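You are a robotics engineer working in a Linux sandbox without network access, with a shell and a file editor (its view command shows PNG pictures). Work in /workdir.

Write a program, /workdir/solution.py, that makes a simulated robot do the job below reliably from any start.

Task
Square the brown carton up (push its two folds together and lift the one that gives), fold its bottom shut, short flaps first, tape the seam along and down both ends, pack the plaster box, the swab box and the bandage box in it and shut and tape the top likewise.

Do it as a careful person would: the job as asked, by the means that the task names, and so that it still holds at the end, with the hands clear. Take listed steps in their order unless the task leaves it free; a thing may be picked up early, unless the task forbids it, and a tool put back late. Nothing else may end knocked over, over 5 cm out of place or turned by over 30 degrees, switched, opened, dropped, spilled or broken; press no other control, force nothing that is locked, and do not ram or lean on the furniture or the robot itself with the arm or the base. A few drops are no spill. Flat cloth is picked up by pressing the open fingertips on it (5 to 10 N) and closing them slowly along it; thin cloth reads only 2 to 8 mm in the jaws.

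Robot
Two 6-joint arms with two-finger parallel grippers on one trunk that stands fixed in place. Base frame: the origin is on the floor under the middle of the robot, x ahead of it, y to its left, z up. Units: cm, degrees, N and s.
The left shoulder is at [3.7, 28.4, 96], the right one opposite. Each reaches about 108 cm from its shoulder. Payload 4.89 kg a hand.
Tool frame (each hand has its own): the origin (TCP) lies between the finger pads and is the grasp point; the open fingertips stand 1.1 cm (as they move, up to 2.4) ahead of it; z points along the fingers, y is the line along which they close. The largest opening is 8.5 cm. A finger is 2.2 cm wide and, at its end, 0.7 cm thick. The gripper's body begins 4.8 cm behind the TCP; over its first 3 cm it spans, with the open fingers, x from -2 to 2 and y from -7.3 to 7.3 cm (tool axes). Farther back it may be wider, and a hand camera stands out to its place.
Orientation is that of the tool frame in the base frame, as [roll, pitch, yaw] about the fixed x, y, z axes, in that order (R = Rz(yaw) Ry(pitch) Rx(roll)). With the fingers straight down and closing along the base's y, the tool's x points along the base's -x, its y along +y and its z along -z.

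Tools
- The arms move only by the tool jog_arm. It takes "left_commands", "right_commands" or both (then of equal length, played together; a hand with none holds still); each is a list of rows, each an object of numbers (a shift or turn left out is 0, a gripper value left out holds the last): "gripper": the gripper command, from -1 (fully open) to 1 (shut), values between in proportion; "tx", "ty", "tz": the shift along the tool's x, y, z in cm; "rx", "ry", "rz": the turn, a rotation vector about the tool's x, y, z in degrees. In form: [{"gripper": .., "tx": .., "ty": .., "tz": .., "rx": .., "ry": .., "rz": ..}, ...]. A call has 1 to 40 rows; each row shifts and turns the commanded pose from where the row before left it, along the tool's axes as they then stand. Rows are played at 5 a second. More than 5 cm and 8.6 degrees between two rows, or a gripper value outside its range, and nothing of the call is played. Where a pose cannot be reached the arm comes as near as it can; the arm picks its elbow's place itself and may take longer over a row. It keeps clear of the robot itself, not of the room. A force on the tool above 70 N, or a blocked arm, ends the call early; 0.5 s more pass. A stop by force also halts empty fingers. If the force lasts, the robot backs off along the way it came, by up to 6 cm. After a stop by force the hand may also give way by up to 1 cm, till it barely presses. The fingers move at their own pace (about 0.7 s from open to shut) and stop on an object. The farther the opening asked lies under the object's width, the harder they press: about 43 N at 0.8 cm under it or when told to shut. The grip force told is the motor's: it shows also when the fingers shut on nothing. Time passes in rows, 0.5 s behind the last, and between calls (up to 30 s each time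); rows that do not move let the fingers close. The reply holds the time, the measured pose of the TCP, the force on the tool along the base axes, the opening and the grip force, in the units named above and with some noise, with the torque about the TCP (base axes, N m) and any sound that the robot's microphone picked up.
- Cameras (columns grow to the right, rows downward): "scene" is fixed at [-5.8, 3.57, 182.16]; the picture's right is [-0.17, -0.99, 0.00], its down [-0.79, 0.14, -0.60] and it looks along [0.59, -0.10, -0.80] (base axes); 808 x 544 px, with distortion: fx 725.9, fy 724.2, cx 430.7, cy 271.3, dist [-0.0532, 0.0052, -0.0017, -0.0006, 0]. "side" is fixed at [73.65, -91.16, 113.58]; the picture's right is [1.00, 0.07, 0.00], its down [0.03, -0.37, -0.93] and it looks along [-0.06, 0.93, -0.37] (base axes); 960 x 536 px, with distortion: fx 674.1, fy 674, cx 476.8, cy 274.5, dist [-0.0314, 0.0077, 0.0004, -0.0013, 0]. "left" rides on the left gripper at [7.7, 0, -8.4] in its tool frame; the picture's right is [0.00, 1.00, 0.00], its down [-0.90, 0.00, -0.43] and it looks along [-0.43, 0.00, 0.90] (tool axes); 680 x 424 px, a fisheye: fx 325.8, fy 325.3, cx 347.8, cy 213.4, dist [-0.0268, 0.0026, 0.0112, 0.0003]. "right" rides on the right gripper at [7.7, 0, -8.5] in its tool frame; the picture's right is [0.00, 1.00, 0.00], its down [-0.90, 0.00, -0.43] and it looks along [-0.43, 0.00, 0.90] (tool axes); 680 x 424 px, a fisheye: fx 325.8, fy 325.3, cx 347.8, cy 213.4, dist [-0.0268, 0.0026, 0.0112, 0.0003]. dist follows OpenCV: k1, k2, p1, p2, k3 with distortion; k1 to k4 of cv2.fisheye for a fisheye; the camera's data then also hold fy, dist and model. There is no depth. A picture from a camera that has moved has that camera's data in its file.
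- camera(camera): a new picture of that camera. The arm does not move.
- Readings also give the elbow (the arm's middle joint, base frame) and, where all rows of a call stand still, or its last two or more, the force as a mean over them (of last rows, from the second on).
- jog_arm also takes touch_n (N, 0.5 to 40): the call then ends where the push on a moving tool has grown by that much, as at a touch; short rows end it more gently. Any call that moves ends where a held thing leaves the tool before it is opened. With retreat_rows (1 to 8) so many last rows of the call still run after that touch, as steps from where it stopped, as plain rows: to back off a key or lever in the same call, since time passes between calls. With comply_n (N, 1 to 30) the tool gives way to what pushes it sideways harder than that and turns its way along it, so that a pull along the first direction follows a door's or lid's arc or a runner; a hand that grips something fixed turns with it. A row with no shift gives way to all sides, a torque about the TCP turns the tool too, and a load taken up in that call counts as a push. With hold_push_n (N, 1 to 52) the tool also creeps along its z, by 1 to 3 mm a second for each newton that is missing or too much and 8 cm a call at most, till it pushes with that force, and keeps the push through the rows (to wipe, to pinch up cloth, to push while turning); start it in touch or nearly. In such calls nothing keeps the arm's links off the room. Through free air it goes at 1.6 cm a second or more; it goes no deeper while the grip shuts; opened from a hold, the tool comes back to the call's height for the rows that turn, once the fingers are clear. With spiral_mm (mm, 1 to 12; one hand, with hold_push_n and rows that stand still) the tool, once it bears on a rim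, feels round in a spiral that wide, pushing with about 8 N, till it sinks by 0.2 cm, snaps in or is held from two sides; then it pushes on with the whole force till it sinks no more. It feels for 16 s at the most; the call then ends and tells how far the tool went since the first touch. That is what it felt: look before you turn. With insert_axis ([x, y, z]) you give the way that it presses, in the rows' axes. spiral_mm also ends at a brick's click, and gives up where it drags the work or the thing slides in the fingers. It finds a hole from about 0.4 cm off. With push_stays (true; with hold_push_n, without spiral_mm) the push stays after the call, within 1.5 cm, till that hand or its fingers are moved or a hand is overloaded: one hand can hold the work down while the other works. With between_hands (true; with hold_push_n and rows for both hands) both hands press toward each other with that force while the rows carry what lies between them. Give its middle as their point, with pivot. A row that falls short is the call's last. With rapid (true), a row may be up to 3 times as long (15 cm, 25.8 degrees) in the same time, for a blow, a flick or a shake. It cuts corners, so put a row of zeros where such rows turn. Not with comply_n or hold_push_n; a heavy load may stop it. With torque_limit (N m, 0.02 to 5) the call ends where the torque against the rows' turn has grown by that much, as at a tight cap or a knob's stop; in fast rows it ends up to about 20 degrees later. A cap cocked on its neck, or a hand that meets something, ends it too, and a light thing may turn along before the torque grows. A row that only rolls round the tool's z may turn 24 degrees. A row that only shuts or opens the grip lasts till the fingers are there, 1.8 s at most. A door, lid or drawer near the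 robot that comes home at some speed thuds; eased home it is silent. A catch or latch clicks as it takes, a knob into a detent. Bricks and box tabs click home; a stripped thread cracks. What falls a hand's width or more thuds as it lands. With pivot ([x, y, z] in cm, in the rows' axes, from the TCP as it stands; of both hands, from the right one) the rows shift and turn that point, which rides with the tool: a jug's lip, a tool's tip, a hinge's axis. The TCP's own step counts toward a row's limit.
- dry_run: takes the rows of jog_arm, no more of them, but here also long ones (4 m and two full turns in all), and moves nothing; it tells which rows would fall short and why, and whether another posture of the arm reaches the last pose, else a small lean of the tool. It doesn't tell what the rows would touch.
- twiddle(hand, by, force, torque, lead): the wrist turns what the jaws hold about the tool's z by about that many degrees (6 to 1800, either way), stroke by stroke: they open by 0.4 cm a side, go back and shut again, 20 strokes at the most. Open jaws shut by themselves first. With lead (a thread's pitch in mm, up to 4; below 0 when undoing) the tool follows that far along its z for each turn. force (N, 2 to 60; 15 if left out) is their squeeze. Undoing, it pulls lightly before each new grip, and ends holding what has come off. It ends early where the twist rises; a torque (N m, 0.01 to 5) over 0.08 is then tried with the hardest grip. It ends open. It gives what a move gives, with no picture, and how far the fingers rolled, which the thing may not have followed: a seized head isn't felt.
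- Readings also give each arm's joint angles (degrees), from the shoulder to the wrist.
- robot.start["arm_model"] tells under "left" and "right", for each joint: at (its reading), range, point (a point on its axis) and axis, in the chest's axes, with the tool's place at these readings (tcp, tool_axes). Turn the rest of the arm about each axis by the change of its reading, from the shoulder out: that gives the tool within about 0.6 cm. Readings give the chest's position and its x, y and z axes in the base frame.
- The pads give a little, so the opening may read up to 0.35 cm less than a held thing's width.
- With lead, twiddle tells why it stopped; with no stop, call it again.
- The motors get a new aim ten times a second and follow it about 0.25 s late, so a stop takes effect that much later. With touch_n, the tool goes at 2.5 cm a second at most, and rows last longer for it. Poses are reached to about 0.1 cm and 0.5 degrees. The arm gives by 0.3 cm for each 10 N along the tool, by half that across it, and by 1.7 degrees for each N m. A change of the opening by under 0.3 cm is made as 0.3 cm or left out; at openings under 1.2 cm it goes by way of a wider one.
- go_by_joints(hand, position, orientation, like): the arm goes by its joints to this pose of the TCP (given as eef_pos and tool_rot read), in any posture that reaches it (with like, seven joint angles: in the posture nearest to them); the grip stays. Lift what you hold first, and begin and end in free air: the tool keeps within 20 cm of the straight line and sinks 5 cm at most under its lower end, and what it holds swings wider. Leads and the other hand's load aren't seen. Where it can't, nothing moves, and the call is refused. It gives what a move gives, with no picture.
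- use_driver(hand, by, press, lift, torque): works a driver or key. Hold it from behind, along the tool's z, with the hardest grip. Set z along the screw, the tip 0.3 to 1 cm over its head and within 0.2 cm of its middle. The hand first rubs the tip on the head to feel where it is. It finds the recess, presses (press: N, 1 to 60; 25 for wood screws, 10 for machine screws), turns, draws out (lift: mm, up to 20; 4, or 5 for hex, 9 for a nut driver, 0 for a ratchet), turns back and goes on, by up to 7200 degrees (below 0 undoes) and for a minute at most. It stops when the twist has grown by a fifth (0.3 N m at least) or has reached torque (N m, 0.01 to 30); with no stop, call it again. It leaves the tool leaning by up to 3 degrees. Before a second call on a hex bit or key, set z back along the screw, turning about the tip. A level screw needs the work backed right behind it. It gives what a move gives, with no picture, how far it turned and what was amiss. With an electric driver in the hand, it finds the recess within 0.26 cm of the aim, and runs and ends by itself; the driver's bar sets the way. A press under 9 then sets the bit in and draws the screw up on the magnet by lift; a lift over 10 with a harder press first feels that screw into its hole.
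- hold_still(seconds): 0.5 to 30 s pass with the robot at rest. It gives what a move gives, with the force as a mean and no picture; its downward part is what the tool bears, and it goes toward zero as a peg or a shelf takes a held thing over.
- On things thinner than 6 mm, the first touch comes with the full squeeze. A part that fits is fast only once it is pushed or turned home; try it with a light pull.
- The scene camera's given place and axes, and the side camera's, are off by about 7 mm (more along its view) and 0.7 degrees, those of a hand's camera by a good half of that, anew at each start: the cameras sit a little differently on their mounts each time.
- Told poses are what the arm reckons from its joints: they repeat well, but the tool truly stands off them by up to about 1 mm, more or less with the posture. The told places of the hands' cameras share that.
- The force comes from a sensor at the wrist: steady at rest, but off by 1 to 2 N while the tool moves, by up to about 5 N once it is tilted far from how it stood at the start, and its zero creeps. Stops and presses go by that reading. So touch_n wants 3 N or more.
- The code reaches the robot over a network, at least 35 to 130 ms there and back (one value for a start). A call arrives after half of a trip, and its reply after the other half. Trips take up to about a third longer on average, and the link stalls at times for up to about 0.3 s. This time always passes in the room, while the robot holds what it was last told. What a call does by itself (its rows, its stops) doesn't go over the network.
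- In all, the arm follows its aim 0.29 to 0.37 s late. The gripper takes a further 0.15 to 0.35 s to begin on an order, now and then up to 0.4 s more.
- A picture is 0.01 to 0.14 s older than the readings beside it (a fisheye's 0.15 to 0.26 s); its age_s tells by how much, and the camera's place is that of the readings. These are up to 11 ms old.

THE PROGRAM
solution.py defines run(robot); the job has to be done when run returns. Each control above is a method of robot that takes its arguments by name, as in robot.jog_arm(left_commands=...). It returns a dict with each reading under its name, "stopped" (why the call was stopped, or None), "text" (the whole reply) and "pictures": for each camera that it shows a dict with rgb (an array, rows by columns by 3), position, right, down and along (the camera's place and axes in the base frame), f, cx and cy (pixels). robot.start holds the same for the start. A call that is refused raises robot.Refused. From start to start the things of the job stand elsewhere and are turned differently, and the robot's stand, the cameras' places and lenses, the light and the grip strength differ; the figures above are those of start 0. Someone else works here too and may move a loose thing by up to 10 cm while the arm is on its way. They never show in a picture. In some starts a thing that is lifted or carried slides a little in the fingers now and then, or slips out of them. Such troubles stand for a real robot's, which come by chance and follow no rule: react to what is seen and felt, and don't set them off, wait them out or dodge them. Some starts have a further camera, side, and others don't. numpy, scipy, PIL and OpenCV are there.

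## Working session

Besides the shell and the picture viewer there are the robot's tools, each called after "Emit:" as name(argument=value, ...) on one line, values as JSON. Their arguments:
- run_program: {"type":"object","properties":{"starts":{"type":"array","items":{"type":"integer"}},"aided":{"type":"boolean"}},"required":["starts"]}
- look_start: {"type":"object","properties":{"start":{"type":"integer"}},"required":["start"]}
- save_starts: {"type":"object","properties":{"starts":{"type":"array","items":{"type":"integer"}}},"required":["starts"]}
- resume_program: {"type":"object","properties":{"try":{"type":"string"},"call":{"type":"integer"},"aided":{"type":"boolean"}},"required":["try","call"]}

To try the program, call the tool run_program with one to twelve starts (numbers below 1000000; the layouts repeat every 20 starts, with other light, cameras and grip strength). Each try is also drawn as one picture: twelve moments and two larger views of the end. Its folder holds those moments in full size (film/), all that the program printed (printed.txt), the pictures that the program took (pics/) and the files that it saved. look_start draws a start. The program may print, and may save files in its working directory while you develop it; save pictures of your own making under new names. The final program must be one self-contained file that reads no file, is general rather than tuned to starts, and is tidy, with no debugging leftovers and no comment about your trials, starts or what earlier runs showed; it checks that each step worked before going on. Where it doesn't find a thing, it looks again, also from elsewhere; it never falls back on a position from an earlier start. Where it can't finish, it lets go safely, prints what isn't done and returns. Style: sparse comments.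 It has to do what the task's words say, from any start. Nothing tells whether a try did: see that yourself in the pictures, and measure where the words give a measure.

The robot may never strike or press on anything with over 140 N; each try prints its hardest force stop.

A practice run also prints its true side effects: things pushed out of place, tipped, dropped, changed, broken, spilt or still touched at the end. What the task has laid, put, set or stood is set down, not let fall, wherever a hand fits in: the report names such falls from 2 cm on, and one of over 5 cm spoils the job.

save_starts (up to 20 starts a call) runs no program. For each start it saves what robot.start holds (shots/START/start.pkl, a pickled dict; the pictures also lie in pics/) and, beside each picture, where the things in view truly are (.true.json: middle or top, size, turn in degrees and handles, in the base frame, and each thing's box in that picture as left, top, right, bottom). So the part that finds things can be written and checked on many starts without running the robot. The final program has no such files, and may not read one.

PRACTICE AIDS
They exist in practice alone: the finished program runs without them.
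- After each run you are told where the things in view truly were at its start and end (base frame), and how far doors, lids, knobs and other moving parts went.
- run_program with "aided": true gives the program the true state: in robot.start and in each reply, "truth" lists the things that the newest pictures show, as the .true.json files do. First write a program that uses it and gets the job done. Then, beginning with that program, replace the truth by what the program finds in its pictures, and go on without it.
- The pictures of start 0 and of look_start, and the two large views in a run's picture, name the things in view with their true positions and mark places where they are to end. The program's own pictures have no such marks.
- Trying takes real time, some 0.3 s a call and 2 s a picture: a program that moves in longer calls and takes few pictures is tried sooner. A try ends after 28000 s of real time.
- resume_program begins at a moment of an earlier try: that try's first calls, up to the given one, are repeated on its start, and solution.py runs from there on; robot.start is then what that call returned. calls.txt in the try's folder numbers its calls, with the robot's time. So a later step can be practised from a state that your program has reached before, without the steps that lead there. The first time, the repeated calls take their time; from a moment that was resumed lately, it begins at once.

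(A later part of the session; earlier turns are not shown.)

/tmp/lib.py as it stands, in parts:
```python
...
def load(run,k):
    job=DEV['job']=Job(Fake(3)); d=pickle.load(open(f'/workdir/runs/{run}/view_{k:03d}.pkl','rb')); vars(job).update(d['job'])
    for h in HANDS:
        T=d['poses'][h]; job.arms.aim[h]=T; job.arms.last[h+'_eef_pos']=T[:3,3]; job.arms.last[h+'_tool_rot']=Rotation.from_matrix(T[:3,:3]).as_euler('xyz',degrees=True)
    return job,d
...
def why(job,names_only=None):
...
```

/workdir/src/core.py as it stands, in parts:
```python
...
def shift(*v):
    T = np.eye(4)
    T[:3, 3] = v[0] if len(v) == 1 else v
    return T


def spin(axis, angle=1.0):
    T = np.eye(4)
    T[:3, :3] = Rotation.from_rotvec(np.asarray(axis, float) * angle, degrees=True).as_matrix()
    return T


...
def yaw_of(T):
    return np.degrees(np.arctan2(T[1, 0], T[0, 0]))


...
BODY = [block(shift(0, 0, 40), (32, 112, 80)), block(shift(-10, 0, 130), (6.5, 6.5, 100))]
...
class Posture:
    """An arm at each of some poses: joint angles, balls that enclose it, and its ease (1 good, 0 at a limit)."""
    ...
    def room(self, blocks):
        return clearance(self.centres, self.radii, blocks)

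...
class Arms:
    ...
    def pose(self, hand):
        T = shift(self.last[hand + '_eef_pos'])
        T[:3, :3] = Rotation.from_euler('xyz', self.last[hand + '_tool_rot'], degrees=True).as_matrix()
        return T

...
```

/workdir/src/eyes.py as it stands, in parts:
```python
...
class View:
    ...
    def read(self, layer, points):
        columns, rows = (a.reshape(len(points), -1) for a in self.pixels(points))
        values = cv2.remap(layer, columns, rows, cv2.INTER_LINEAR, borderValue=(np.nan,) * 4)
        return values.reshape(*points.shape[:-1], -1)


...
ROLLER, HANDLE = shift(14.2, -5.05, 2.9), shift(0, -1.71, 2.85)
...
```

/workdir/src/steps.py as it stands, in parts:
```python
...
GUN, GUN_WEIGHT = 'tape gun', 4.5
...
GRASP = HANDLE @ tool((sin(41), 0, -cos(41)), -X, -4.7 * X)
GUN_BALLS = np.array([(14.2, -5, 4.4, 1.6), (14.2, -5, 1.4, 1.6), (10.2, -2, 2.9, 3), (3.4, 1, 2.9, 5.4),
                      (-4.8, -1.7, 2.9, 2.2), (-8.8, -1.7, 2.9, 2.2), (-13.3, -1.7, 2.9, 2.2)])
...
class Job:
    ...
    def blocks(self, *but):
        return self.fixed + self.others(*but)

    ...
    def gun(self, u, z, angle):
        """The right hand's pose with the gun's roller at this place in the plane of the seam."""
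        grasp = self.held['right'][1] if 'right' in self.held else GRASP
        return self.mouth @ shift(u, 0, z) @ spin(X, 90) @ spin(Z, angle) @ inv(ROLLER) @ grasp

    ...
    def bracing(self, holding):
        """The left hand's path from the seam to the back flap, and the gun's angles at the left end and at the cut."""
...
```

```bash
cd /workdir; for s in 403 423 443 463 404 424 444 429; do echo "== $s"; grep -E "TROUBLE|DRY|dragged|DROP|short |PLACE|plan hold|route" runs/068_start$s/log.txt | grep -v "short flaps" | cut -c1-150 | head -30; done
```

```text
== 403
PLACE 0.04 [ -8.  -14.3] 48
route -0.83
route -0.29
plan hold the carton from behind 0.24 {'left': ((-30, 35), -2, 30), 'right': (-48,)}
route -0.46
route -0.67
plan hold the carton from behind -0.4 {'left': ((-30, 35), -5, 30), 'right': (-48,)}
[TROUBLE no way for the arms to hold the carton from behind] t=611.4   | l [-4.51 -0.21 11.29] F [ 1.8 -3.9 19.8] g 8.71 | r [14.36 -0.   32.  ] F [ 2
route -0.33
route -0.63
plan hold the carton from behind -0.4 {'left': ((-30, 35), -5, 30), 'right': (-48,)}
[TROUBLE no way for the arms to hold the carton from behind] t=692.3   | l [-3.97  0.15 11.34] F [ 0.8 -2.7 20. ] g 8.64 | r [14.6  -0.07 32.01] F [ 2
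route -0.32
route -0.57
plan hold the carton from behind -0.45 {'left': ((-30, 35), -5, 30), 'right': (-48,)}
[TROUBLE no way for the arms to hold the carton from behind] t=773.0   | l [-4.25  0.23 11.33] F [-0.2 -1.8 20.4] g 8.64 | r [14.56 -0.05 31.81] F [ 2
route -0.31
route -0.59
plan hold the carton from behind -0.4 {'left': ((-30, 35), -5, 30), 'right': (-48,)}
[TROUBLE no way for the arms to hold the carton from behind] t=854.5   | l [-4.16  0.22 11.35] F [ 0.5 -2.1 19.3] g 8.68 | r [14.5   0.03 31.69] F [ 2
route -0.32
route -0.56
plan hold the carton from behind -0.43 {'left': ((-30, 35), -5, 30), 'right': (-48,)}
[TROUBLE no way for the arms to hold the carton from behind] t=936.2   | l [-4.11  0.18 11.34] F [ 0.8 -0.9 19.9] g 8.64 | r [14.53  0.08 31.75] F [ 2
route -0.32
== 423
PLACE 0.08 [ -8.  -14.7] 48
route -0.83
route -0.3
plan hold the carton from behind -0.02 {'left': ((-30, 35), -5, 30), 'right': (-48,)}
route -0.51
route -0.71
plan hold the carton from behind -0.43 {'left': ((-30, 35), -5, 30), 'right': (-48,)}
[TROUBLE no way for the arms to hold the carton from behind] t=640.7   | l [-4.96 -0.34 11.35] F [ 1.2 -4.  19.6] g 8.72 | r [14.35  0.03 31.46] F [-0
DRY -0.43 (0, 0, 0, 0)
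DRY -0.8 (6, 0, 5, 135)
DRY -0.62 (6, 0, 5, 180)
route -0.39
route -0.58
plan hold the carton from behind 0.03 {'left': ((-30, 35), -5, 30), 'right': (-48,)}
DRY -0.52 (0, 0, 0, 0)
route -0.45
== 443
PLACE 0.06 [ -8.  -14.5] 48
route -0.84
plan hold the carton from behind 0.07 {'left': ((-30, 40), -5, 30), 'right': (-48,)}
route -0.72
plan hold the carton from behind 0.36 {'left': ((-15, 40), -5, 30), 'right': (-48,)}
route -0.5
== 463
PLACE 0.06 [ -8.  -14.5] 48
route -0.84
plan hold the carton from behind -0.26 {'left': ((-30, 35), -5, 30), 'right': (-48,)}
[TROUBLE no way for the arms to hold the carton from behind] t=244.6   | l [-5.43  0.54 18.72] F [ 4.3 -0.1 19.5] g 8.72 | r [14.41 -0.22 38.9 ] F [ 0
route -0.31
route -0.42
plan hold the carton from behind 0.34 {'left': ((-15, 40), -5, 30), 'right': (-48,)}
route -0.26
[swab box dragged] t=601.1   | l [-18.87  19.07   6.23] F [3.4 0.8 7.5] g 2.0 | r [ 12.29 -14.21  34.76] F [0.6 0.5 0.1] g 8.53
route -0.79
plan hold the carton from behind 0.26 {'left': ((-30, 40), -5, 15), 'right': (-48,)}
route -0.65
== 404
PLACE 0.25 [-11. -20.] 0
plan hold the carton from behind 0.56 {'left': ((-15, 45), -7, 30), 'right': (-39,)}
[plaster box dragged] t=369.4   | l [-32.27   0.11   5.67] F [3.  0.  4.5] g 2.04 | r [18.67  0.54 34.67] F [-0.2  0.3 -2. ] g 8.53
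plan hold the carton from behind 0.45 {'left': ((-30, 40), -2, 30), 'right': (-39,)}
== 424
PLACE 0.26 [-11.  -20.2] 0
[plaster box dragged] t=357.6   | l [-31.92  -0.03   5.65] F [ 2.1 -0.   6.2] g 2.05 | r [18.74 -0.37 34.62] F [0.2 2.4 0.1] g 8.51
plan hold the carton from behind 0.28 {'left': ((-30, 40), -5, 15), 'right': (-48,)}
== 444
PLACE 0.25 [-11.  -19.8] 0
route -0.3
[plaster box dragged] t=362.9   | l [-31.82   1.45   5.66] F [ 3.4 -1.5  4.5] g 2.01 | r [18.64 -0.23 34.68] F [ 0.2 -0.4  0.2] g 8.53
[DROPPED] t=483.2 stopped in row 6 (left hand): the held thing left the tool; the commanded pose is now the measured one thud | l [-16.06  15.6   23.8
plan hold the carton from behind 0.36 {'left': ((-30, 40), -5, 15), 'right': (-48,)}
== 429
PLACE 0.25 [ -5.  -20.2] 0
plan hold the carton from behind 0.46 {'left': ((-15, 40), -5, 15), 'right': (-48,)}
plan hold the carton from behind 0.28 {'left': ((-30, 40), -7, 15), 'right': (-48,)}
```

```bash
cd /workdir; cat /tmp/lib.py; cat src/dev.py; cat src/t1.py; cat dev/sim.py
```

```text
import sys,pickle,glob; sys.path.insert(0,'/workdir/dev')
from fake import *
exec(''.join(open(f'/workdir/src/{n}.py').read() for n in ('core','eyes','steps','dev')))
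note=probe=report=lambda *a,**k:None
def load(run,k):
    job=DEV['job']=Job(Fake(3)); d=pickle.load(open(f'/workdir/runs/{run}/view_{k:03d}.pkl','rb')); vars(job).update(d['job'])
    for h in HANDS:
        T=d['poses'][h]; job.arms.aim[h]=T; job.arms.last[h+'_eef_pos']=T[:3,3]; job.arms.last[h+'_tool_rot']=Rotation.from_matrix(T[:3,:3]).as_euler('xyz',degrees=True)
    return job,d
import itertools
def why(job,names_only=None):
    old=Job.plan
    def plan(self,what,paths,but=('carton',),more=(),still=None,load=None,**k):
        if names_only is None or names_only in what:
            blocks=self.blocks(*but)+list(more)
            names=['beam','mast','table','wall','shelf','rail','leaflet']+[n for n in self.loose if n not in but for _ in self.loose[n]]+['more']*len(more)
            for hand,(path,*ch) in paths.items():
                R=[]
                for how in itertools.product(*ch):
                    p=Posture(hand,path(*how),(load or self.arms.load).get(hand,())); R.append((p.merit(blocks),how,p))
                for m,how,p in sorted(R,key=lambda r:-r[0])[:DEV.get('top',1)]:
                    kk=p.ease.argmin(); rooms=[p.room([b]) for b in blocks]; j=int(np.argmin([r.min() for r in rooms]))
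                    print(f'   {what} {hand} merit {m:.2f} {how} ease {p.ease[kk]:.2f}@{kk}/{len(p.ease)} q={p.q[kk].round().astype(int)} room {rooms[j].min():.1f} {names[j]}@{rooms[j].argmin()}')
        k['least']=-9
        r=old(self,what,paths,but,more,still,load,**k); print('  ->',what,round(self.merits[-1],2),self.picks); return r
    job.plan=plan.__get__(job)


import sys
np.set_printoptions(precision=2, suppress=True, linewidth=200)
DEV = {'truth': {}}


def note(*a):
    if a[0] == 'plan' and (a[2] > .6 and a[1] != 'shift the gun' or sys._getframe(3).f_code.co_name in ('choose_place', 'roomier', 'shifting')) or a[0] == 'plan' and a[1] == 'shift the gun' and a[2] < -.1: return
    with open('log.txt', 'a') as f:
        print(*a, file=f)


def truth(rep):
    t = rep.get('truth') or []
    return {x['name']: x for x in (t.get('things', t) if isinstance(t, dict) else t)}


def state(T):
    return ' '.join(sorted(f"{n[13:].replace(' flap', '').replace(' bottom', 'B').replace(' top', 'T').replace(' wall', 'W')}={t['now']:.0f}"
                           for n, t in T.items() if 'now' in t and abs(t['now']) > 1.5 and n[13:] not in ('back wall', 'left wall')))


def walls(T, yaw):
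    names = ('brown carton left wall', 'brown carton right wall')
    if all(n in T for n in names):
        a, b = (np.array(T[n]['centre']) for n in names)
        return flat(*(a + b) / 2, yaw + wrap(np.degrees(np.arctan2(*(b - a)[1::-1])) - yaw, 180))


def probe(what, look=False, cams=()):
    job = DEV['job']; a = job.arms; W = inv(job.places['carton']); R = W[:3, :3]
    note(f"[{what}] t={a.last['time']}", a.last.get('stopped') or '', ' '.join(a.heard[DEV.get('nh', 0):]),
         *[f"| {h[0]} {apply(W, a.pose(h)[:3, 3])} F {np.round(R @ a.force(h), 1)} g {a.gap(h)}" for h in HANDS]); DEV['nh'] = len(a.heard)
    if 'truth' not in a.robot.start: return
    T = {}
    for c in list(cams) or (['right'] if look else []):
        T.update(truth(job.view(c).reply))
    if T:
        K = walls(T, yaw_of(job.places['carton']))
        note('    STATE', state(T), *(['walls', (W @ K)[:3, 3], round(yaw_of(W @ K), 1)] if K is not None else []))
        if 'red tape gun' in T and 'right' in a.holding:
            G = a.pose('right') @ inv(GRASP) @ shift(0, 0, 2.9)
            note('    gun in hand', apply(inv(G), T['red tape gun']['centre']), T['red tape gun']['tilt'])


def report(name, T, score, stance=None, angle=None):
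    S, more = DEV['truth'], ''
    name = 'red tape gun' if name == GUN else name
    if T is None:
        return note('SEE', name, 'none')
    if name == 'fallen':
        D = inv(DEV['job'].table) @ T
        return note('SEE', f"#{DEV.get('rec')} fallen", D[:3, 3].round(1), Rotation.from_matrix(D[:3, :3]).as_euler('xyz', degrees=True).round(), round(float(score), 2))
    if name == 'carton':
        K = walls(S, yaw_of(T))
        if stance in ('flat', 'tube') and 'brown carton' in S:
            K = flat(*S['brown carton']['centre'], S['brown carton']['yaw'])
        more = f'{stance} {angle:.0f} ' + state(S)
    else:
        K = flat(*S[name]['centre'], S[name]['yaw']) if name in S else None
    error = f'err {(inv(K) @ T)[:2, 3]} {wrap(yaw_of(inv(K) @ T), 180):.1f}' if K is not None else ''
    job = DEV['job']; D = inv(job.table) @ T if hasattr(job, 'table') else T
    note('SEE', f"#{DEV.get('rec')}", name, f'at {D[:2, 3].round(1)} {yaw_of(D):.0f}', error, score if isinstance(score, list) else round(score, 2), more)


def record(camera, reply, view):
    import pickle
    view.reply = reply
    k = DEV['rec'] = DEV.get('rec', -1) + 1
    T = truth(reply)
    for n in ('red tape gun', 'brown carton', *BOXES):
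        if n in T and n in DEV['truth'] and norm(np.subtract(T[n]['centre'], DEV['truth'][n]['centre'])) > 1:
            note('    moved', n, np.subtract(T[n]['centre'], DEV['truth'][n]['centre']), 'tilt', T[n].get('tilt'), 't', reply.get('time'))
    if reply.get('time', 0) > DEV.get('seen', 0) + 1.5:
        DEV['truth'] = {n: t for n, t in DEV['truth'].items() if 'now' not in t}
    DEV['seen'] = reply.get('time', 0)
    DEV['truth'].update(T)
    picture = dict(reply['pictures'][camera]); picture['rgb'] = cv2.imencode('.png', picture['rgb'])[1]
    job = DEV['job']
    pickle.dump({'camera': camera, 'picture': picture, 'place': view.place, 'hidden': np.packbits(view.hidden), 'time': reply.get('time'),
                 'truth': reply.get('truth'), 'poses': {h: job.arms.pose(h) for h in HANDS},
                 'job': {k: v for k, v in vars(job).items() if k != 'arms'}}, open(f'view_{k:03d}.pkl', 'wb'))


plain_run, plain_init, plain_give_up = run, Job.__init__, Job.give_up


def init(job, robot):
    DEV['job'] = job
    plain_init(job, robot)


def give_up(job):
    probe('failed', cams=['scene', 'left', 'right'])
    note('FAILED')
    plain_give_up(job)


Job.__init__, Job.give_up = init, give_up


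def run(robot):
    plain_run(robot)
    print(DEV['job'].arms.last['time'], DEV['job'].stance)
"""kinematic dry run: python3 dev/sim.py [layouts]; env P='du=.. dyaw=..', WHY='plan name'"""
import sys,os,itertools; sys.path.insert(0,'/workdir/dev')
from fake import *
src=''.join(open(f'/workdir/src/{n}.py').read() for n in ('core','eyes','steps','dev'))
g={}; exec(compile(src,'sol','exec'),g); globals().update({k:v for k,v in g.items() if not k.startswith('__')})
g['find_held_gun']=lambda v,G:(G,1)
g['find_seam']=lambda v,C:C
g['probe']=g['report']=lambda *a,**k:{}
DEV.update({k:float(v) for k,v in (p.split('=') for p in os.environ.get('P','').split())})
LS=pickle.load(open('/workdir/dev/leaflets.pkl','rb'))
GUNS={4:(31,-12.3,95),5:(33,-10,101),6:(32.3,-4.8,83),8:(31,-9.2,81),9:(32.5,-3.9,86),12:(32,-7,80),14:(33,-12,100),15:(32,-6,76),19:(33,-10,90)}
import itertools as it; CNT=it.count()
Arms.force=lambda s,h: next(CNT)*10*np.array([SIGN[h],-SIGN[h],1.])
class Dry(Job):
    def view(s,*a): return None
    def survey(s):
        s.furnish(LS[s.i]); s.edge=29.3; s.touched=True; L=s.table
        s.look({h: apply(L, (SIGN[h] * 30, -16, 0)) for h in HANDS}, 45, (5, 15, -5))
        for n in (GUN,*BOXES): s.spot(n,None)
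        c=LAY[s.i]['brown carton']; s.stand('flat',flat(*c['centre'][:2],72,c['yaw'])); s.see('flat')
    def spot(s,name,views):
        t=LAY[s.i]['red tape gun' if name==GUN else name]; T=flat(*t['centre'][:2],72,t['yaw'])
        if name==GUN and hasattr(s,'place'): T=s.places[GUN]
        elif name==GUN and s.i in GUNS: u,v,a=GUNS[s.i]; T=s.table@flat(u,v,0,a)
        s.enter(name,T,*(GUN_PARTS if name==GUN else [(t['size'],(0,0))])); return T,t['size']
    def roomier(s):
        s.choosing=1; r=None if os.environ.get('STAY') else Job.roomier(s); s.choosing=0; return r
    def recognise(s,views,*st,**k): s.angle=0 if s.stance=='flat' else 90; return True
    def choose_place(s):
        s.choosing=1; Job.choose_place(s); s.choosing=0
    def feel_table(s,h,T): return 72

    def taped(s,*a): return True
    def packed(s,*a): return True
    def plan(self,what,paths,but=('carton',),more=(),still=None,load=None,**k):
        if os.environ.get('WHY','~') in what and not getattr(self,'choosing',0):
            blocks=self.blocks(*but)+list(more)
            names=['beam','mast','table','wall','shelf','rail','leaflet']+[n for n in self.loose if n not in but for _ in self.loose[n]]+['more']*len(more)
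            for hand,(path,*ch) in paths.items():
                R=[]
                for how in itertools.product(*ch):
                    p=Posture(hand,path(*how),(load or self.arms.load).get(hand,())); R.append((p.merit(blocks),how,p))
                m,how,p=max(R,key=lambda r:r[0])
                kk=p.ease.argmin(); rooms=[p.room([b]) for b in blocks]; j=int(np.argmin([r.min() for r in rooms]))
                print(f'   {what} {hand} merit {m:.2f} {how} ease {p.ease[kk]:.2f}@{kk}/{len(p.ease)} q={p.q[kk].round().astype(int)} room {rooms[j].min():.1f} {names[j]}@{rooms[j].argmin()}')
        return Job.plan(self,what,paths,but,more,still,load,**k)
def dry(i,V=False,limit=.4):
    out=[]; g['note']=lambda *a:out.append(' '.join(map(str,a)).replace("'left': ",'').replace("'right': ",'')) if a[0] in('route','PLACE','ROOM') or a[0]=='plan' and (V or a[2]<limit) and not getattr(DEV['job'],'choosing',0) else None
    r=Fake(i); job=DEV['job']=Dry(r); job.i=i
    try: [p() for _,ps in job.steps() for p in ps] if not os.environ.get('SQ') else (job.survey(),job.square())
    except Failed as e: out.append('FAILED '+str(e))
    P={h:Posture(h,r.log[h]) for h in r.log}
    if os.environ.get('E'): [print(h,P[h].ease.argmin(),P[h].q[P[h].ease.argmin()].round()) for h in P]
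    print(i,'rows',r.rows,'ease',*[f'{P[h].ease.min():.2f}' for h in P],'room',*[f"{P[h].room(job.fixed).min():.1f}" for h in P],'apart %.1f'%P['left'].apart(P['right']).min(),'|',' | '.join(o if V else o.split('{')[0].replace('plan ','') for o in out),flush=True)
if __name__=='__main__':
    for i in map(int,sys.argv[1:]) if len(sys.argv)>1 else range(20): dry(i,bool(os.environ.get('V')))
```

```bash
cd /workdir; cat > /tmp/b1.py <<'E'
exec(open('/tmp/lib.py').read())
import re
for run in ('068_start403','068_start423','068_start443','068_start463'):
    n=len(glob.glob(f'/workdir/runs/{run}/view_*.pkl'))
    for k in range(n):
        job,d=load(run,k)
        if d['camera']=='left' and 'right' in job.held:
            D=inv(job.table)@job.places['carton']
            print(run,k,job.stance,D[:2,3].round(1),round(yaw_of(D),1), 'base',job.places['carton'][:2,3].round(1),round(yaw_of(job.places['carton']),1))
            why(job); job.bracing(job.arms.pose('left'))
            if run=='068_start403' and k>50: break
E
python3 /tmp/b1.py
```

```text
068_start403 19 capped [ -6.6 -13.6] 48.1 base [ 40.8 -16.7] -41.9
   hold the carton from behind left merit 1.00 ((-30, 35), -5, 30) ease 2.85@4/14 q=[-28  13 121 156  53 -70] room 14.8 swab box@5
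   hold the carton from behind right merit 0.25 (-48,) ease 0.25@6/14 q=[ 21 -30 146 170  84 144] room 2.2 mast@12
  -> hold the carton from behind 0.25 {'left': ((-15, 40), -5, 30), 'right': (-48,)}
068_start403 50 shut [ -7.3 -14.3] 43.9 base [ 40.1 -16. ] -46.1
   hold the carton from behind left merit 1.00 ((-30, 35), -5, 30) ease 2.73@4/14 q=[-27  22 123 162  51 -76] room 12.1 table@5
   hold the carton from behind right merit -0.01 (-48,) ease -0.01@13/14 q=[ 72   0 136 178 134 174] room 1.5 mast@12
  -> hold the carton from behind -0.01 {'left': ((-30, 40), -5, 30), 'right': (-48,)}
068_start403 59 shut [ -7.3 -14.3] 43.9 base [ 40.1 -16. ] -46.1
   hold the carton from behind left merit 1.00 ((-30, 35), -5, 30) ease 2.73@4/14 q=[-27  21 123 162  51 -76] room 12.1 table@5
   hold the carton from behind right merit -0.02 (-48,) ease -0.02@13/14 q=[ 72   0 136 178 133 174] room 1.6 mast@12
  -> hold the carton from behind -0.02 {'left': ((-30, 40), -5, 30), 'right': (-48,)}
068_start423 19 capped [ -7.1 -14.3] 45.9 base [ 40.8 -16. ] -44.1
   hold the carton from behind left merit 1.00 ((-30, 35), -5, 30) ease 2.77@4/14 q=[-27  13 120 152  52 -74] room 15.7 swab box@5
   hold the carton from behind right merit 0.34 (-48,) ease 0.34@5/14 q=[  9 -29 145 167  75 141] room 2.0 mast@12
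  -> hold the carton from behind 0.34 {'left': ((-15, 40), -5, 15), 'right': (-48,)}
068_start423 52 shut [ -8.2 -13.3] 48.4 base [ 41.8 -15. ] -41.6
   hold the carton from behind left merit 1.00 ((-30, 35), -5, 30) ease 2.80@4/14 q=[-26  21 125 166  52 -72] room 12.1 table@5
   hold the carton from behind right merit 0.49 (-48,) ease 0.49@6/14 q=[ 24 -13 152 193  87 145] room 1.9 leaflet@0
  -> hold the carton from behind 0.49 {'left': ((-15, 45), -5, 30), 'right': (-48,)}
068_start423 61 shut [ -8.1 -13.4] 48.3 base [ 41.7 -15. ] -41.7
   hold the carton from behind left merit 1.00 ((-30, 35), -5, 30) ease 2.80@4/14 q=[-26  21 125 166  52 -72] room 12.1 table@5
   hold the carton from behind right merit 0.49 (-48,) ease 0.49@6/14 q=[ 24 -13 152 193  87 145] room 2.0 leaflet@0
  -> hold the carton from behind 0.49 {'left': ((-15, 45), -5, 30), 'right': (-48,)}
068_start443 19 capped [ -7.2 -14.4] 45.4 base [ 40.4 -15.9] -44.6
   hold the carton from behind left merit 1.00 ((-30, 35), -5, 30) ease 2.76@4/14 q=[-27  13 121 152  51 -74] room 15.3 swab box@5
   hold the carton from behind right merit 0.23 (-48,) ease 0.23@13/14 q=[ 71  -9 131 166 132 172] room 1.7 mast@12
  -> hold the carton from behind 0.23 {'left': ((-30, 40), -5, 15), 'right': (-48,)}
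068_start443 48 shut [ -7.3 -14. ] 48.6 base [ 40.8 -15.8] -41.4
   hold the carton from behind left merit 1.00 ((-30, 35), -5, 30) ease 2.84@4/14 q=[-27  21 125 168  53 -70] room 12.1 table@5
   hold the carton from behind right merit 0.32 (-48,) ease 0.32@6/14 q=[ 22 -16 154 191  85 144] room 2.2 mast@12
  -> hold the carton from behind 0.32 {'left': ((-15, 40), -5, 15), 'right': (-48,)}
068_start463 19 capped [ -7.1 -14.2] 45.8 base [ 40.5 -16.1] -44.2
   hold the carton from behind left merit 1.00 ((-30, 35), -5, 30) ease 2.77@4/14 q=[-27  13 121 153  52 -74] room 15.1 swab box@5
   hold the carton from behind right merit 0.27 (-48,) ease 0.27@13/14 q=[ 71 -10 132 166 131 171] room 1.9 mast@12
  -> hold the carton from behind 0.27 {'left': ((-15, 40), -5, 30), 'right': (-48,)}
068_start463 28 capped [ -6.  -13.2] 46.8 base [ 41.5 -17.2] -43.2
   hold the carton from behind left merit 1.00 ((-30, 35), -5, 30) ease 2.81@4/14 q=[-28  15 119 154  52 -71] room 15.1 swab box@5
   hold the carton from behind right merit 0.29 (-48,) ease 0.29@6/14 q=[ 19 -29 146 170  84 144] room 3.1 mast@12
  -> hold the carton from behind 0.29 {'left': ((-15, 40), -5, 30), 'right': (-48,)}
068_start463 67 shut [ -8.4 -13. ] 46.6 base [ 41.7 -14.8] -43.4
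   hold the carton from behind left merit 1.00 ((-30, 35), -5, 30) ease 2.75@4/14 q=[-25  21 124 164  51 -75] room 12.1 table@5
   hold the carton from behind right merit 0.45 (-48,) ease 0.45@13/14 q=[ 70   0 137 182 130 169] room 2.0 leaflet@0
  -> hold the carton from behind 0.45 {'left': ((-15, 45), -5, 30), 'right': (-48,)}
```

View /workdir/runs/068_start403/film.png

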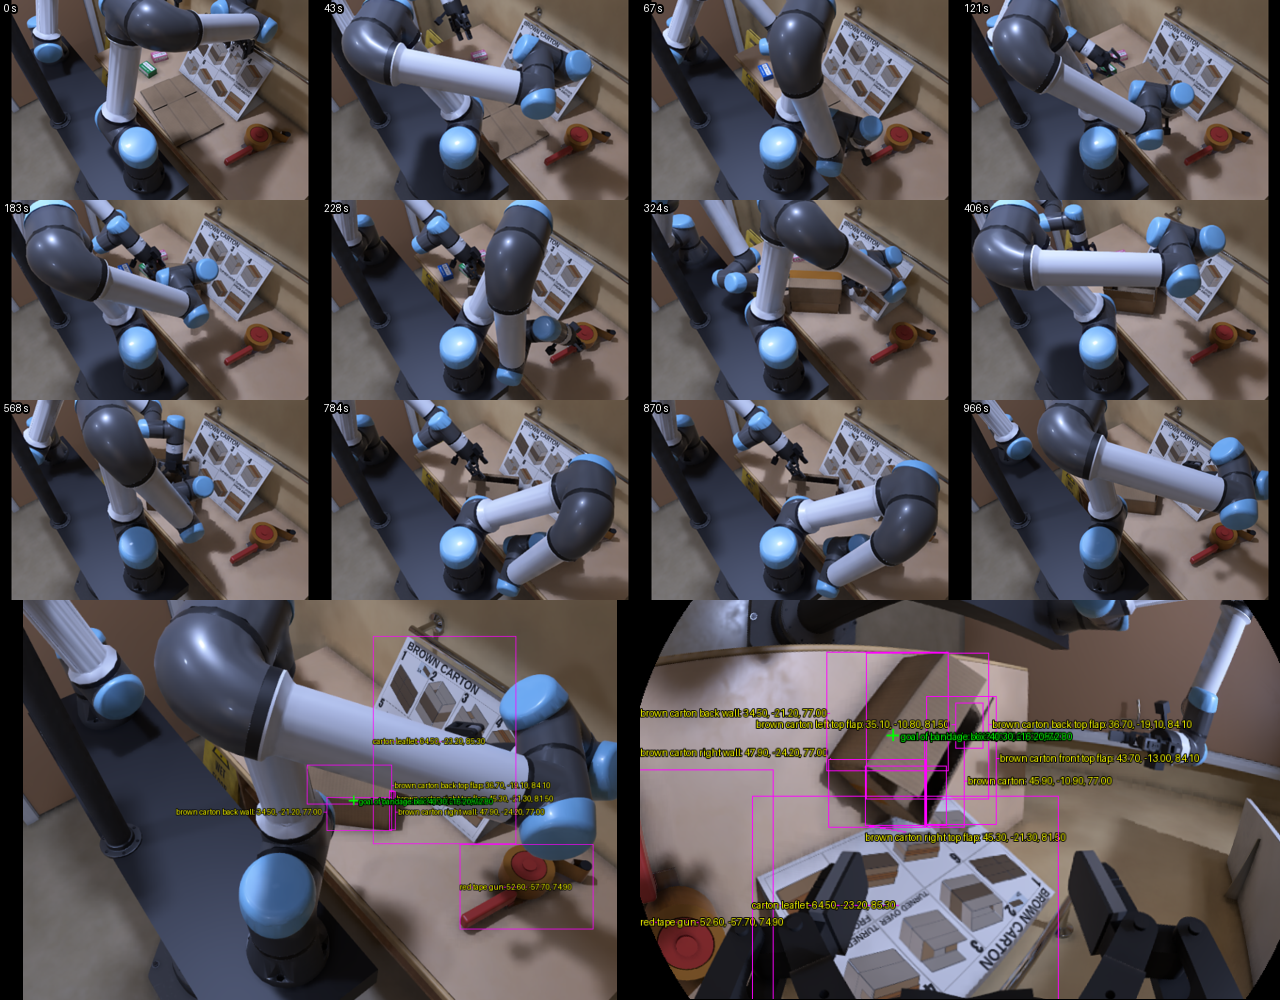

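```bash
cd /workdir; grep -n "def find_held_gun" -A22 src/eyes.py; cat > /tmp/b2.py <<'E'
exec(open('/tmp/lib.py').read())
from vis import *
E
cat dev/vis.py | head -40; grep -h HELD runs/068*/log.txt | tr '\n' ' '
```

```text
379:def find_held_gun(view, G):
380-    """The gun as it has dipped in the fingers, from the tape's edges on its roll and on its roller."""
381-    rims = [on_roll(5.3, range(220, 330, 15), 0.6), on_roll(5.3, range(325, 215, -15), 5.4),
382-            on_roll(1.25, range(210, 340, 20), 0.6, ROLLER[:2, 3]),
383-            on_roll(1.25, range(330, 200, -20), 5.4, ROLLER[:2, 3])]
384-    model = edges([(a, b, -Y, -Y) for rim in rims for a, b in zip(rim, rim[1:])], 2)
385-    grip = shift(-5, 0, 2.9)
386-    return fit([view], model, G, (8,), (0.25,), lambda v: v.tone[..., 1] + v.tone[..., 2], 0.04, True,
387-               motion=lambda dips: np.array([G @ grip @ spin(Y, 3 * d) @ inv(grip) for d, in dips]))
388-
389-
390-def find_seam(views, C):
391-    """The pose C of the shut carton's mouth, lined up with the seam or with the tape on it."""
392-    def motion(places):
393-        return np.array([C @ flat(0, v, 0, yaw) for v, yaw in places])
394-
395-    found = [fit(views, strip(-10.5, 10.5, -w, w, BOARD, BOARD, 2), C, (1, 6), (0.2, 1),
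396-                 lambda v: v.tone @ np.float32([-2, 1, 1]), 0.05, True, motion=motion) for w in (0.15, 2.4)]
397-    return max(found, key=lambda f: f[1])[0]
398-
399-
400-def tape_shows(views, C):
401-    """How much the tape differs from the card beside it, piece by piece from the left end to the right."""
import sys,pickle,time; sys.path.insert(0,'/workdir/dev')
from fake import LAY
exec(''.join(open(f'/workdir/src/{n}.py').read() for n in ('core','eyes')))
np.set_printoptions(precision=2,suppress=True,linewidth=200)
def start(i): return pickle.load(open(f'/workdir/shots/{i}/start.pkl','rb'))
def tpose(s,h):
    T=shift(s[h+'_eef_pos']); T[:3,:3]=Rotation.from_euler('xyz',s[h+'_tool_rot'],degrees=True).as_matrix(); return T
def draw(im,view,model,T,col=(0,255,0),k=1):
    for a,b,n1,n2 in model:
        P=apply(T,[a,b]); r=P.mean(0)-view.place
        if min((T[:3,:3]@n1)@r,(T[:3,:3]@n2)@r)<0:
            u,v=view.pixels(P); cv2.polylines(im,[np.int32((np.c_[u,v]*k+(k-1)/2)*8)],False,col,1,cv2.LINE_AA,3)
import json,glob
def pic(path):
    d=json.load(open(path.replace('.png','.json'))); d['rgb']=cv2.imread(path)[:,:,::-1].copy(); return d
def show(ims,cols,f='a'):
    H=max(i.shape[0] for i in ims); W=max(i.shape[1] for i in ims); ims=[np.pad(i,((0,H-i.shape[0]),(0,W-i.shape[1]),(0,0))) for i in ims]
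    while len(ims)%cols: ims.append(ims[0]*0)
    cv2.imwrite(f'/workdir/v/{f}.png',np.vstack([np.hstack(ims[k:k+cols]) for k in range(0,len(ims),cols)]))
def rec(f):
    d=pickle.load(open(f,'rb'))
    if d['picture']['rgb'].ndim<3: d['picture']['rgb']=cv2.imdecode(d['picture']['rgb'],1)
    v=View(d['picture']); v.place=d['place']; v.hidden=np.unpackbits(d['hidden'])[:v.hidden.size].reshape(v.hidden.shape)>0
    v.tone[...,1:]-=d['job'].get('cast',{}).get(d['camera'],0)
    v.bgr=d['picture']['rgb'][:,:,::-1].copy(); v.d=d; t=d['truth'] or []; v.truth={x['name']:x for x in (t.get('things',t) if isinstance(t,dict) else t)}; return v
def recs(run): return [rec(f) for f in sorted(glob.glob(f'/workdir/runs/{run}/view_*.pkl'))]
def shade(v):
    im=v.bgr.copy(); cs,_=cv2.findContours(np.uint8(v.hidden),cv2.RETR_LIST,cv2.CHAIN_APPROX_NONE); cv2.drawContours(im,cs,-1,(255,0,255),1); return im
def ortho(v,F,z,img,u0=-16,u1=31,v0=-16,v1=16,k=9,grid=0):
    U,Vv=np.meshgrid(np.arange(u0,u1,1/k),np.arange(v1,v0,-1/k))
    c,r=v.pixels(apply(F,np.dstack([U,Vv,U*0+z]))); im=cv2.remap(img,c,r,cv2.INTER_CUBIC)
    if grid:
        for u in range(int(np.ceil(u0/grid))*grid,int(u1)+1,grid):
            for w in range(int(np.ceil(v0/grid))*grid,int(v1)+1,grid): cv2.circle(im,(int((u-u0)*k),int((v1-w)*k)),2 if u==0 or w==0 else 1,(0,255,0),-1)
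    return im
HELD 3.0 0.71 HELD 3.1 0.75 HELD 3.0 0.76 HELD 3.2 0.77 HELD 2.8 0.76 HELD 3.0 0.76 HELD 0.9 0.67 HELD 1.0 0.67 HELD 3.0 0.62 HELD 9.9 0.6 HELD 5.7 0.69 HELD 4.3 0.69 HELD 0.9 0.7 HELD 0.8 0.65 HELD 1.5 0.68 HELD 0.9 0.57 HELD 0.9 0.69 HELD 0.3 0.68 HELD 3.1 0.68 HELD 4.3 0.59 HELD 1.5 0.54 HELD 1.8 0.62 
```

```bash
cd /workdir; cat > /tmp/b2.py <<'E'
exec(open('/tmp/lib.py').read())
def dipped(job,d):
    grip=shift(-5,0,2.9); G=grip@spin(Y,d)@inv(grip)
    job.held['right']=(GUN,inv(G)@GRASP,2.2)
for run,k in (('068_start403',50),('068_start423',52),('068_start463',19)):
    job,d=load(run,k)
    for dip in (0,3,6,10,16):
        dipped(job,dip); gun=job.gun
        down = -39 if Posture('right', [gun(-13.6, 1, -39)]).room(BODY)[0] > 2 else -44
        cut=-48
        P=[gun(14.5, -4.6, -80), gun(7, 1.6, -80), *[gun(u, 1.6, -65 - u) for u in (4, 0, -4, -8, -11)],
                    gun(-13.6, 1, down), gun(-12.5, -5.5, down), gun(-12.5, -5.5, cut), gun(-16, -5.5, cut), gun(-16, 5, -55), gun(-16, 5, -48), gun(-16,5,-42), gun(-10,5,-55)]
        p=Posture('right',P,(GUN_BALLS,))
        print(run,dip,down,'ease',p.ease.round(1)); print('      room',(p.room(job.blocks('carton'))/3).round(1)); print('      roll',p.q[:,5].round().astype(int),'elbow',p.q[:,2].round().astype(int))
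E
python3 /tmp/b2.py
```

```text
068_start403 0 -44 ease [ 0.9  0.5  0.3  0.4  0.7  1.1  0.7  0.4  0.6  0.6  0.  -0.   0.   0.1  0.9]
      room [ 1.2  3.3  3.3  3.3  3.3  3.3  2.8  0.6  0.9  1.   0.5  1.4  0.5 -0.2  3.3]
      roll [127 136 144 150 157 163 167 170 168 168 174 174 174 173 165] elbow [151 150 153 152 150 146 142 136 139 141 137 136 133 131 141]
068_start403 3 -44 ease [ 1.   0.6  0.4  0.5  0.8  0.9  0.4  0.   0.2  0.2 -0.4 -0.3 -0.4 -0.4  0.6]
      room [ 1.2  3.3  3.3  3.3  3.3  3.3  2.7  0.6  0.9  0.9  0.6  1.5  0.6 -0.1  3.2]
      roll [127 136 145 152 158 165 170 174 172 172 178 177 178 178 168] elbow [149 148 151 150 148 144 141 135 138 140 136 134 132 130 140]
068_start403 6 -44 ease [ 1.1  0.7  0.5  0.6  0.9  0.7  0.2 -0.4 -0.2 -0.2 -0.8 -0.6 -0.8 -0.9  0.3]
      room [ 1.2  3.3  3.3  3.3  3.3  3.3  2.7  0.7  1.   0.9  0.6  1.6  0.6 -0.1  3.2]
      roll [128 137 146 153 160 167 172 178 176 176 182 180 182 183 171] elbow [148 146 149 148 146 143 139 133 137 138 135 132 130 128 138]
068_start403 10 -44 ease [ 1.2  0.8  0.7  0.8  1.1  0.4 -0.2 -1.  -0.8 -0.6 -1.3 -1.  -1.3 -1.5 -0. ]
      room [1.3 3.3 3.3 3.3 3.3 3.3 2.8 0.8 1.  1.  0.8 1.7 0.8 0.1 3.2]
      roll [128 138 147 155 162 170 176 184 182 180 187 184 187 189 174] elbow [145 143 146 146 144 140 137 131 135 137 133 129 127 125 135]
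068_start403 16 -44 ease [ 1.4  1.1  0.9  1.1  0.8 -0.1 -0.7 -1.7 -1.5 -1.3 -1.9 -1.5 -1.9 -2.3 -0.5]
      room [1.4 3.4 3.4 3.4 3.4 3.4 3.1 1.1 1.  1.  1.  2.  1.1 0.4 3.4]
      roll [130 139 149 158 166 175 181 191 189 187 193 189 193 197 179] elbow [142 139 142 142 140 136 133 127 132 133 129 125 123 121 131]
068_start423 0 -44 ease [1.4 0.9 0.5 0.5 0.7 1.  1.3 1.2 1.4 1.3 0.7 0.6 0.7 0.9 1.2]
      room [0.8 3.3 3.3 3.3 3.3 3.3 3.3 0.9 1.  1.  0.8 2.  0.8 0.  3.9]
      roll [125 133 139 145 151 157 160 162 160 161 167 168 167 165 159] elbow [146 146 151 151 150 147 144 139 141 143 139 138 136 134 143]
068_start423 3 -44 ease [1.4 0.9 0.6 0.6 0.8 1.1 1.1 0.8 1.  0.9 0.4 0.4 0.4 0.4 1.3]
      room [0.9 3.3 3.3 3.3 3.3 3.3 3.3 0.9 0.9 0.9 0.8 1.9 0.8 0.  3.8]
      roll [125 133 140 146 153 158 163 166 164 165 170 170 170 170 161] elbow [144 144 149 150 148 146 143 137 140 142 138 136 134 133 141]
068_start423 6 -44 ease [ 1.5  1.   0.7  0.7  0.9  1.2  0.9  0.4  0.6  0.6  0.   0.1  0.  -0.   1. ]
      room [1.  3.3 3.3 3.3 3.3 3.3 3.2 0.9 1.  0.9 0.8 1.9 0.8 0.1 3.7]
      roll [126 134 141 148 154 161 165 170 168 168 174 173 174 174 164] elbow [143 142 147 148 147 144 141 136 139 141 137 134 133 131 139]
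068_start423 10 -44 ease [ 1.6  1.2  0.9  0.9  1.1  1.1  0.5 -0.1  0.1  0.2 -0.4 -0.3 -0.4 -0.6  0.7]
      room [1.1 3.3 3.3 3.3 3.3 3.3 3.2 1.  1.  1.  0.9 2.  0.9 0.2 3.7]
      roll [127 135 142 149 156 163 169 175 173 172 178 177 178 180 167] elbow [141 140 145 145 144 141 139 134 137 139 136 132 130 129 137]
068_start423 16 -44 ease [ 1.8  1.4  1.1  1.1  1.3  0.6  0.  -0.9 -0.7 -0.5 -1.1 -0.8 -1.1 -1.4  0.2]
      room [1.3 3.4 3.4 3.4 3.4 3.4 3.3 1.2 1.  1.  1.  2.2 1.2 0.3 3.8]
      roll [128 136 144 152 160 168 174 183 181 179 185 182 185 188 172] elbow [137 136 141 141 140 138 135 130 134 136 132 128 126 124 133]
068_start463 0 -44 ease [1.1 0.6 0.3 0.4 0.6 1.  1.  0.7 0.9 0.8 0.3 0.2 0.3 0.4 1.1]
      room [ 2.3  4.3  5.5  5.7  5.7  4.5  3.   0.6  0.9  1.5  0.5  1.6  0.5 -0.2  3.5]
      roll [125 133 141 148 154 160 164 167 165 166 171 172 171 170 163] elbow [143 140 145 145 144 141 139 134 139 140 137 131 130 129 136]
068_start463 3 -44 ease [ 1.1  0.7  0.4  0.5  0.7  1.1  0.7  0.3  0.5  0.5 -0.1 -0.1 -0.1 -0.1  0.9]
      room [ 2.5  4.4  5.7  5.7  5.7  4.4  2.9  0.6  0.9  1.5  0.5  1.6  0.5 -0.2  3.4]
      roll [125 134 142 149 156 162 167 171 169 169 175 175 175 175 165] elbow [141 139 143 143 142 139 137 133 138 139 135 129 128 127 134]
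068_start463 6 -44 ease [ 1.2  0.8  0.5  0.6  0.9  1.   0.5 -0.1  0.1  0.1 -0.5 -0.3 -0.5 -0.6  0.6]
      room [ 2.6  4.5  5.7  5.7  5.7  4.3  2.9  0.7  1.   1.5  0.6  1.6  0.6 -0.1  3.3]
      roll [126 134 143 150 157 164 169 175 173 173 179 177 179 180 168] elbow [140 137 141 141 140 137 135 131 136 137 134 127 126 125 132]
068_start463 10 -44 ease [ 1.3  0.9  0.7  0.8  1.   0.7  0.1 -0.6 -0.4 -0.3 -0.9 -0.7 -0.9 -1.2  0.3]
      room [ 2.7  4.6  5.7  5.7  5.7  4.3  2.9  0.8  1.1  1.6  0.7  1.7  0.7 -0.   3.3]
      roll [127 135 144 152 160 167 173 180 178 177 183 181 183 186 171] elbow [137 134 138 138 137 135 132 128 134 135 131 124 123 122 129]
068_start463 16 -44 ease [ 1.5  1.1  0.9  1.   1.1  0.2 -0.4 -1.4 -1.2 -1.  -1.6 -1.2 -1.6 -2.  -0.2]
      room [2.9 4.8 5.8 5.8 5.8 4.4 3.1 1.  1.3 1.8 1.  2.  1.  0.3 3.5]
      roll [128 137 147 155 163 172 178 188 186 184 190 186 190 194 176] elbow [134 130 134 134 133 131 128 124 130 131 127 120 118 117 125]
```

```bash
cd /workdir; cat > /tmp/b3.py <<'E'
exec(open('/tmp/lib.py').read())
def dipped(job,d):
    grip=shift(-5,0,2.9); G=grip@spin(Y,d)@inv(grip)
    job.held['right']=(GUN,inv(G)@GRASP,2.2)
for run,k in (('068_start403',50),):
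    job,d=load(run,k)
    for dip in (3,10):
      for axis,by in ((Z,0),(Z,5),(Z,-5),(X,5),(X,-5)):
        dipped(job,dip)
        def gun(u,z,angle):
            return job.mouth @ shift(u, 0, z) @ spin(axis,by) @ spin(X, 90) @ spin(Z, angle) @ inv(ROLLER) @ job.held['right'][1]
        down = -44
        cut=-48
        P=[gun(14.5, -4.6, -80), gun(7, 1.6, -80), *[gun(u, 1.6, -65 - u) for u in (4, 0, -4, -8, -11)],
                    gun(-13.6, 1, down), gun(-12.5, -5.5, down), gun(-12.5, -5.5, cut), gun(-16, -5.5, cut), gun(-16, 5, -55)]
        p=Posture('right',P,(GUN_BALLS,))
        print(run,dip,axis,by,'ease',p.ease.round(1),' room',(p.room(job.blocks('carton'))/3).round(1)); print('      roll',p.q[:,5].round().astype(int),'elbow',p.q[:,2].round().astype(int))
E
python3 /tmp/b3.py; grep -n "ROLLER\b.*=\|^HANDLE\|STANCES =" -A1 src/eyes.py
```

```text
068_start403 3 [0. 0. 1.] 0 ease [ 1.   0.6  0.4  0.5  0.8  0.9  0.4  0.   0.2  0.2 -0.4 -0.3]  room [1.2 3.3 3.3 3.3 3.3 3.3 2.7 0.6 0.9 0.9 0.6 1.5]
      roll [127 136 145 152 158 165 170 174 172 172 178 177] elbow [149 148 151 150 148 144 141 135 138 140 136 134]
068_start403 3 [0. 0. 1.] 5 ease [1.1 0.6 0.3 0.4 0.6 1.  1.  0.7 0.9 0.8 0.3 0.3]  room [1.2 3.3 3.3 3.3 3.3 3.3 3.1 0.6 0.9 0.9 0.5 1.7]
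      roll [120 129 138 146 153 159 164 167 165 166 171 171] elbow [148 147 152 152 150 147 144 138 141 143 139 137]
068_start403 3 [0. 0. 1.] -5 ease [ 1.   0.6  0.5  0.7  1.   0.3 -0.2 -0.8 -0.6 -0.5 -1.1 -1. ]  room [1.2 3.3 3.3 3.3 3.3 3.3 2.6 0.8 0.9 0.9 0.7 1.5]
      roll [134 143 151 158 164 171 176 182 180 179 185 184] elbow [150 148 150 148 146 142 138 132 135 137 133 131]
068_start403 3 [1. 0. 0.] 5 ease [ 0.7  0.2  0.   0.2  0.5  0.9  0.5  0.   0.2  0.2 -0.4 -0.3]  room [ 1.2  3.3  3.3  3.3  3.3  3.3  2.4  0.1  0.4  0.9 -0.   1. ]
      roll [124 133 144 151 158 165 169 174 172 172 178 177] elbow [154 153 156 155 152 148 144 137 139 142 138 137]
068_start403 3 [1. 0. 0.] -5 ease [ 1.4  1.   0.8  0.9  1.2  0.9  0.5  0.   0.2  0.2 -0.3 -0.3]  room [1.2 3.3 3.3 3.3 3.3 3.3 3.2 1.3 0.9 0.9 0.9 2.1]
      roll [129 138 145 152 158 165 169 174 172 172 177 177] elbow [144 143 146 145 144 140 137 132 136 137 133 130]
068_start403 10 [0. 0. 1.] 0 ease [ 1.2  0.8  0.7  0.8  1.1  0.4 -0.2 -1.  -0.8 -0.6 -1.3 -1. ]  room [1.3 3.3 3.3 3.3 3.3 3.3 2.8 0.8 1.  1.  0.8 1.7]
      roll [128 138 147 155 162 170 176 184 182 180 187 184] elbow [145 143 146 146 144 140 137 131 135 137 133 129]
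068_start403 10 [0. 0. 1.] 5 ease [ 1.3  0.9  0.6  0.6  0.9  1.   0.4 -0.2 -0.   0.1 -0.5 -0.3]  room [1.3 3.3 3.3 3.3 3.3 3.3 2.9 0.7 0.9 1.  0.7 1.7]
      roll [122 131 140 148 156 164 170 176 174 173 179 177] elbow [145 143 147 148 146 143 140 135 138 140 136 132]
068_start403 10 [0. 0. 1.] -5 ease [ 1.2  0.8  0.8  1.   0.5 -0.3 -0.9 -1.8 -1.5 -1.4 -2.  -1.7]  room [1.3 3.3 3.3 3.3 3.3 3.3 2.9 1.1 1.  1.  1.  1.8]
      roll [135 144 153 161 169 177 183 192 189 188 194 191] elbow [146 143 145 144 141 137 134 127 131 133 129 126]
068_start403 10 [1. 0. 0.] 5 ease [ 0.9  0.5  0.3  0.5  0.8  0.4 -0.3 -1.1 -0.9 -0.7 -1.4 -1.1]  room [1.2 3.3 3.3 3.3 3.3 3.3 2.2 0.2 0.5 0.9 0.1 1. ]
      roll [125 135 146 154 163 170 177 185 183 181 188 185] elbow [150 148 152 151 148 144 140 134 137 139 135 133]
068_start403 10 [1. 0. 0.] -5 ease [ 1.6  1.2  1.1  1.2  1.2  0.4 -0.1 -0.9 -0.7 -0.5 -1.1 -0.9]  room [1.3 3.4 3.4 3.4 3.4 3.4 3.4 1.5 1.  1.  1.  2.4]
      roll [131 140 148 155 162 170 175 183 181 179 185 183] elbow [140 138 141 141 139 136 133 128 132 134 130 125]
175:ROLLER, HANDLE = shift(14.2, -5.05, 2.9), shift(0, -1.71, 2.85)
176-LONG, SHORT, DEEP, FLAP, BOARD = 22.0, 15.0, 9.6, 7.5, 0.35
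--
179:STANCES = {'flat': ((37, 24.6, 1.3), (7.5, 0), 0.6),
180-           'tube': ((22.7, 24.6, 15.7), (0, 0), 7.85),
```

```bash
cd /workdir; cat dev/sub.py; cat src/t11.py | head -40; cat mk.sh; cat final.py
```

```text
def sub(p,pairs):
    p=f'/workdir/src/{p}.py'; s=open(p).read()
    for a,b in pairs:
        if isinstance(a,tuple):
            assert s.count(a[0])==1,(s.count(a[0]),a); i=s.index(a[0]); j=s.index(a[1],i+1) if a[1] else len(s); s=s[:i]+b+s[j:]
        else:
            assert s.count(a)==1,(s.count(a),a); s=s.replace(a,b)
    open(p,'w').write(s)


plain_put_back, plain_open_out = Job.put_back, Job.open_out


def dice(job):
    return np.random.default_rng(int(abs(job.arms.robot.start['pictures']['scene']['position'][0]) * 100 + .5))


def put_back(job, hand):
    arms = job.arms
    if job.held[hand][0] == GUN and not DEV.get('dropped') and arms.last['time'] > 150 and job.holds(hand) and abs(job.roller()[0] - 10) < 2:
        DEV['dropped'] = k = int(dice(job).integers(2, 10))
        arms.settle(hand)
        path = arms.route(arms.aim, {hand: up(5, job.homes[GUN] @ job.held[hand][1])}, job.blocks())[1][hand]
        arms.move({hand: path[:k]}, step=4, turn=8.3)
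        G = arms.pose(hand) @ inv(GRASP)
        arms.move({hand: path[k]}, gap=3.4, rest=6)
        arms.grip(0, hand)
        note('DROP k', k, 'tilt', round(np.degrees(np.arccos(G[2, 2]))), 'from', apply(inv(job.table), G[:3, 3]).round(), arms.gap(hand))
        job.places[GUN] = job.level(shift(arms.aim[hand][:3, 3]))
    return plain_put_back(job, hand)


def taped(job, stance):
    job.take_gun()
    note('GOT IT', job.put_back('right'), job.arms.last['time'])
    raise SystemExit


Job.put_back, Job.taped = put_back, taped
first_run = run


def run(robot):
    with suppress(SystemExit):
        first_run(robot)
#!/bin/bash
cd /workdir; cat $(for n in "$@"; do echo src/$n.py; done) > solution.py
"""builds the final solution.py: src without the development calls"""
import ast, re, sys
src = ''.join(open(f'/workdir/src/{n}.py').read() for n in ('core', 'eyes', 'steps'))
lines = src.split('\n'); drop = set()
def devcall(e):
    if isinstance(e, ast.IfExp): e = e.body
    return isinstance(e, ast.Call) and isinstance(e.func, ast.Name) and e.func.id in ('note', 'probe', 'report', 'record')
for n in ast.walk(ast.parse(src)):
    if isinstance(n, ast.Expr) and devcall(n.value):
        drop |= set(range(n.lineno - 1, n.end_lineno))
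out = '\n'.join(l for k, l in enumerate(lines) if k not in drop and 'self.heard' not in l)
tree = ast.parse(out)
for f in ast.walk(tree):
    if isinstance(f, ast.FunctionDef):
        used = {n.id for n in ast.walk(f) if isinstance(n, ast.Name) and isinstance(n.ctx, ast.Load)}
        made = {n.id for n in ast.walk(f) if isinstance(n, ast.Name) and isinstance(n.ctx, ast.Store)}
        made |= {h.name for h in ast.walk(f) if isinstance(h, ast.ExceptHandler) and h.name} | {a.arg for a in f.args.args}
        if made - used - {'_', 'self'}: print('unused in', f.name, made - used - {'_', 'self'})
names = set(re.findall(r'\w+', out))
for f in ast.walk(tree):
    if isinstance(f, (ast.FunctionDef, ast.ClassDef)) and len(re.findall(r'\b' + f.name + r'\b', out)) == 1 and f.name not in ('run',): print('never called', f.name)
open(sys.argv[1] if len(sys.argv) > 1 else '/workdir/solution.py', 'w').write(out)
print(len(out.split('\n')), 'lines; longest', max(map(len, out.split('\n'))))
```

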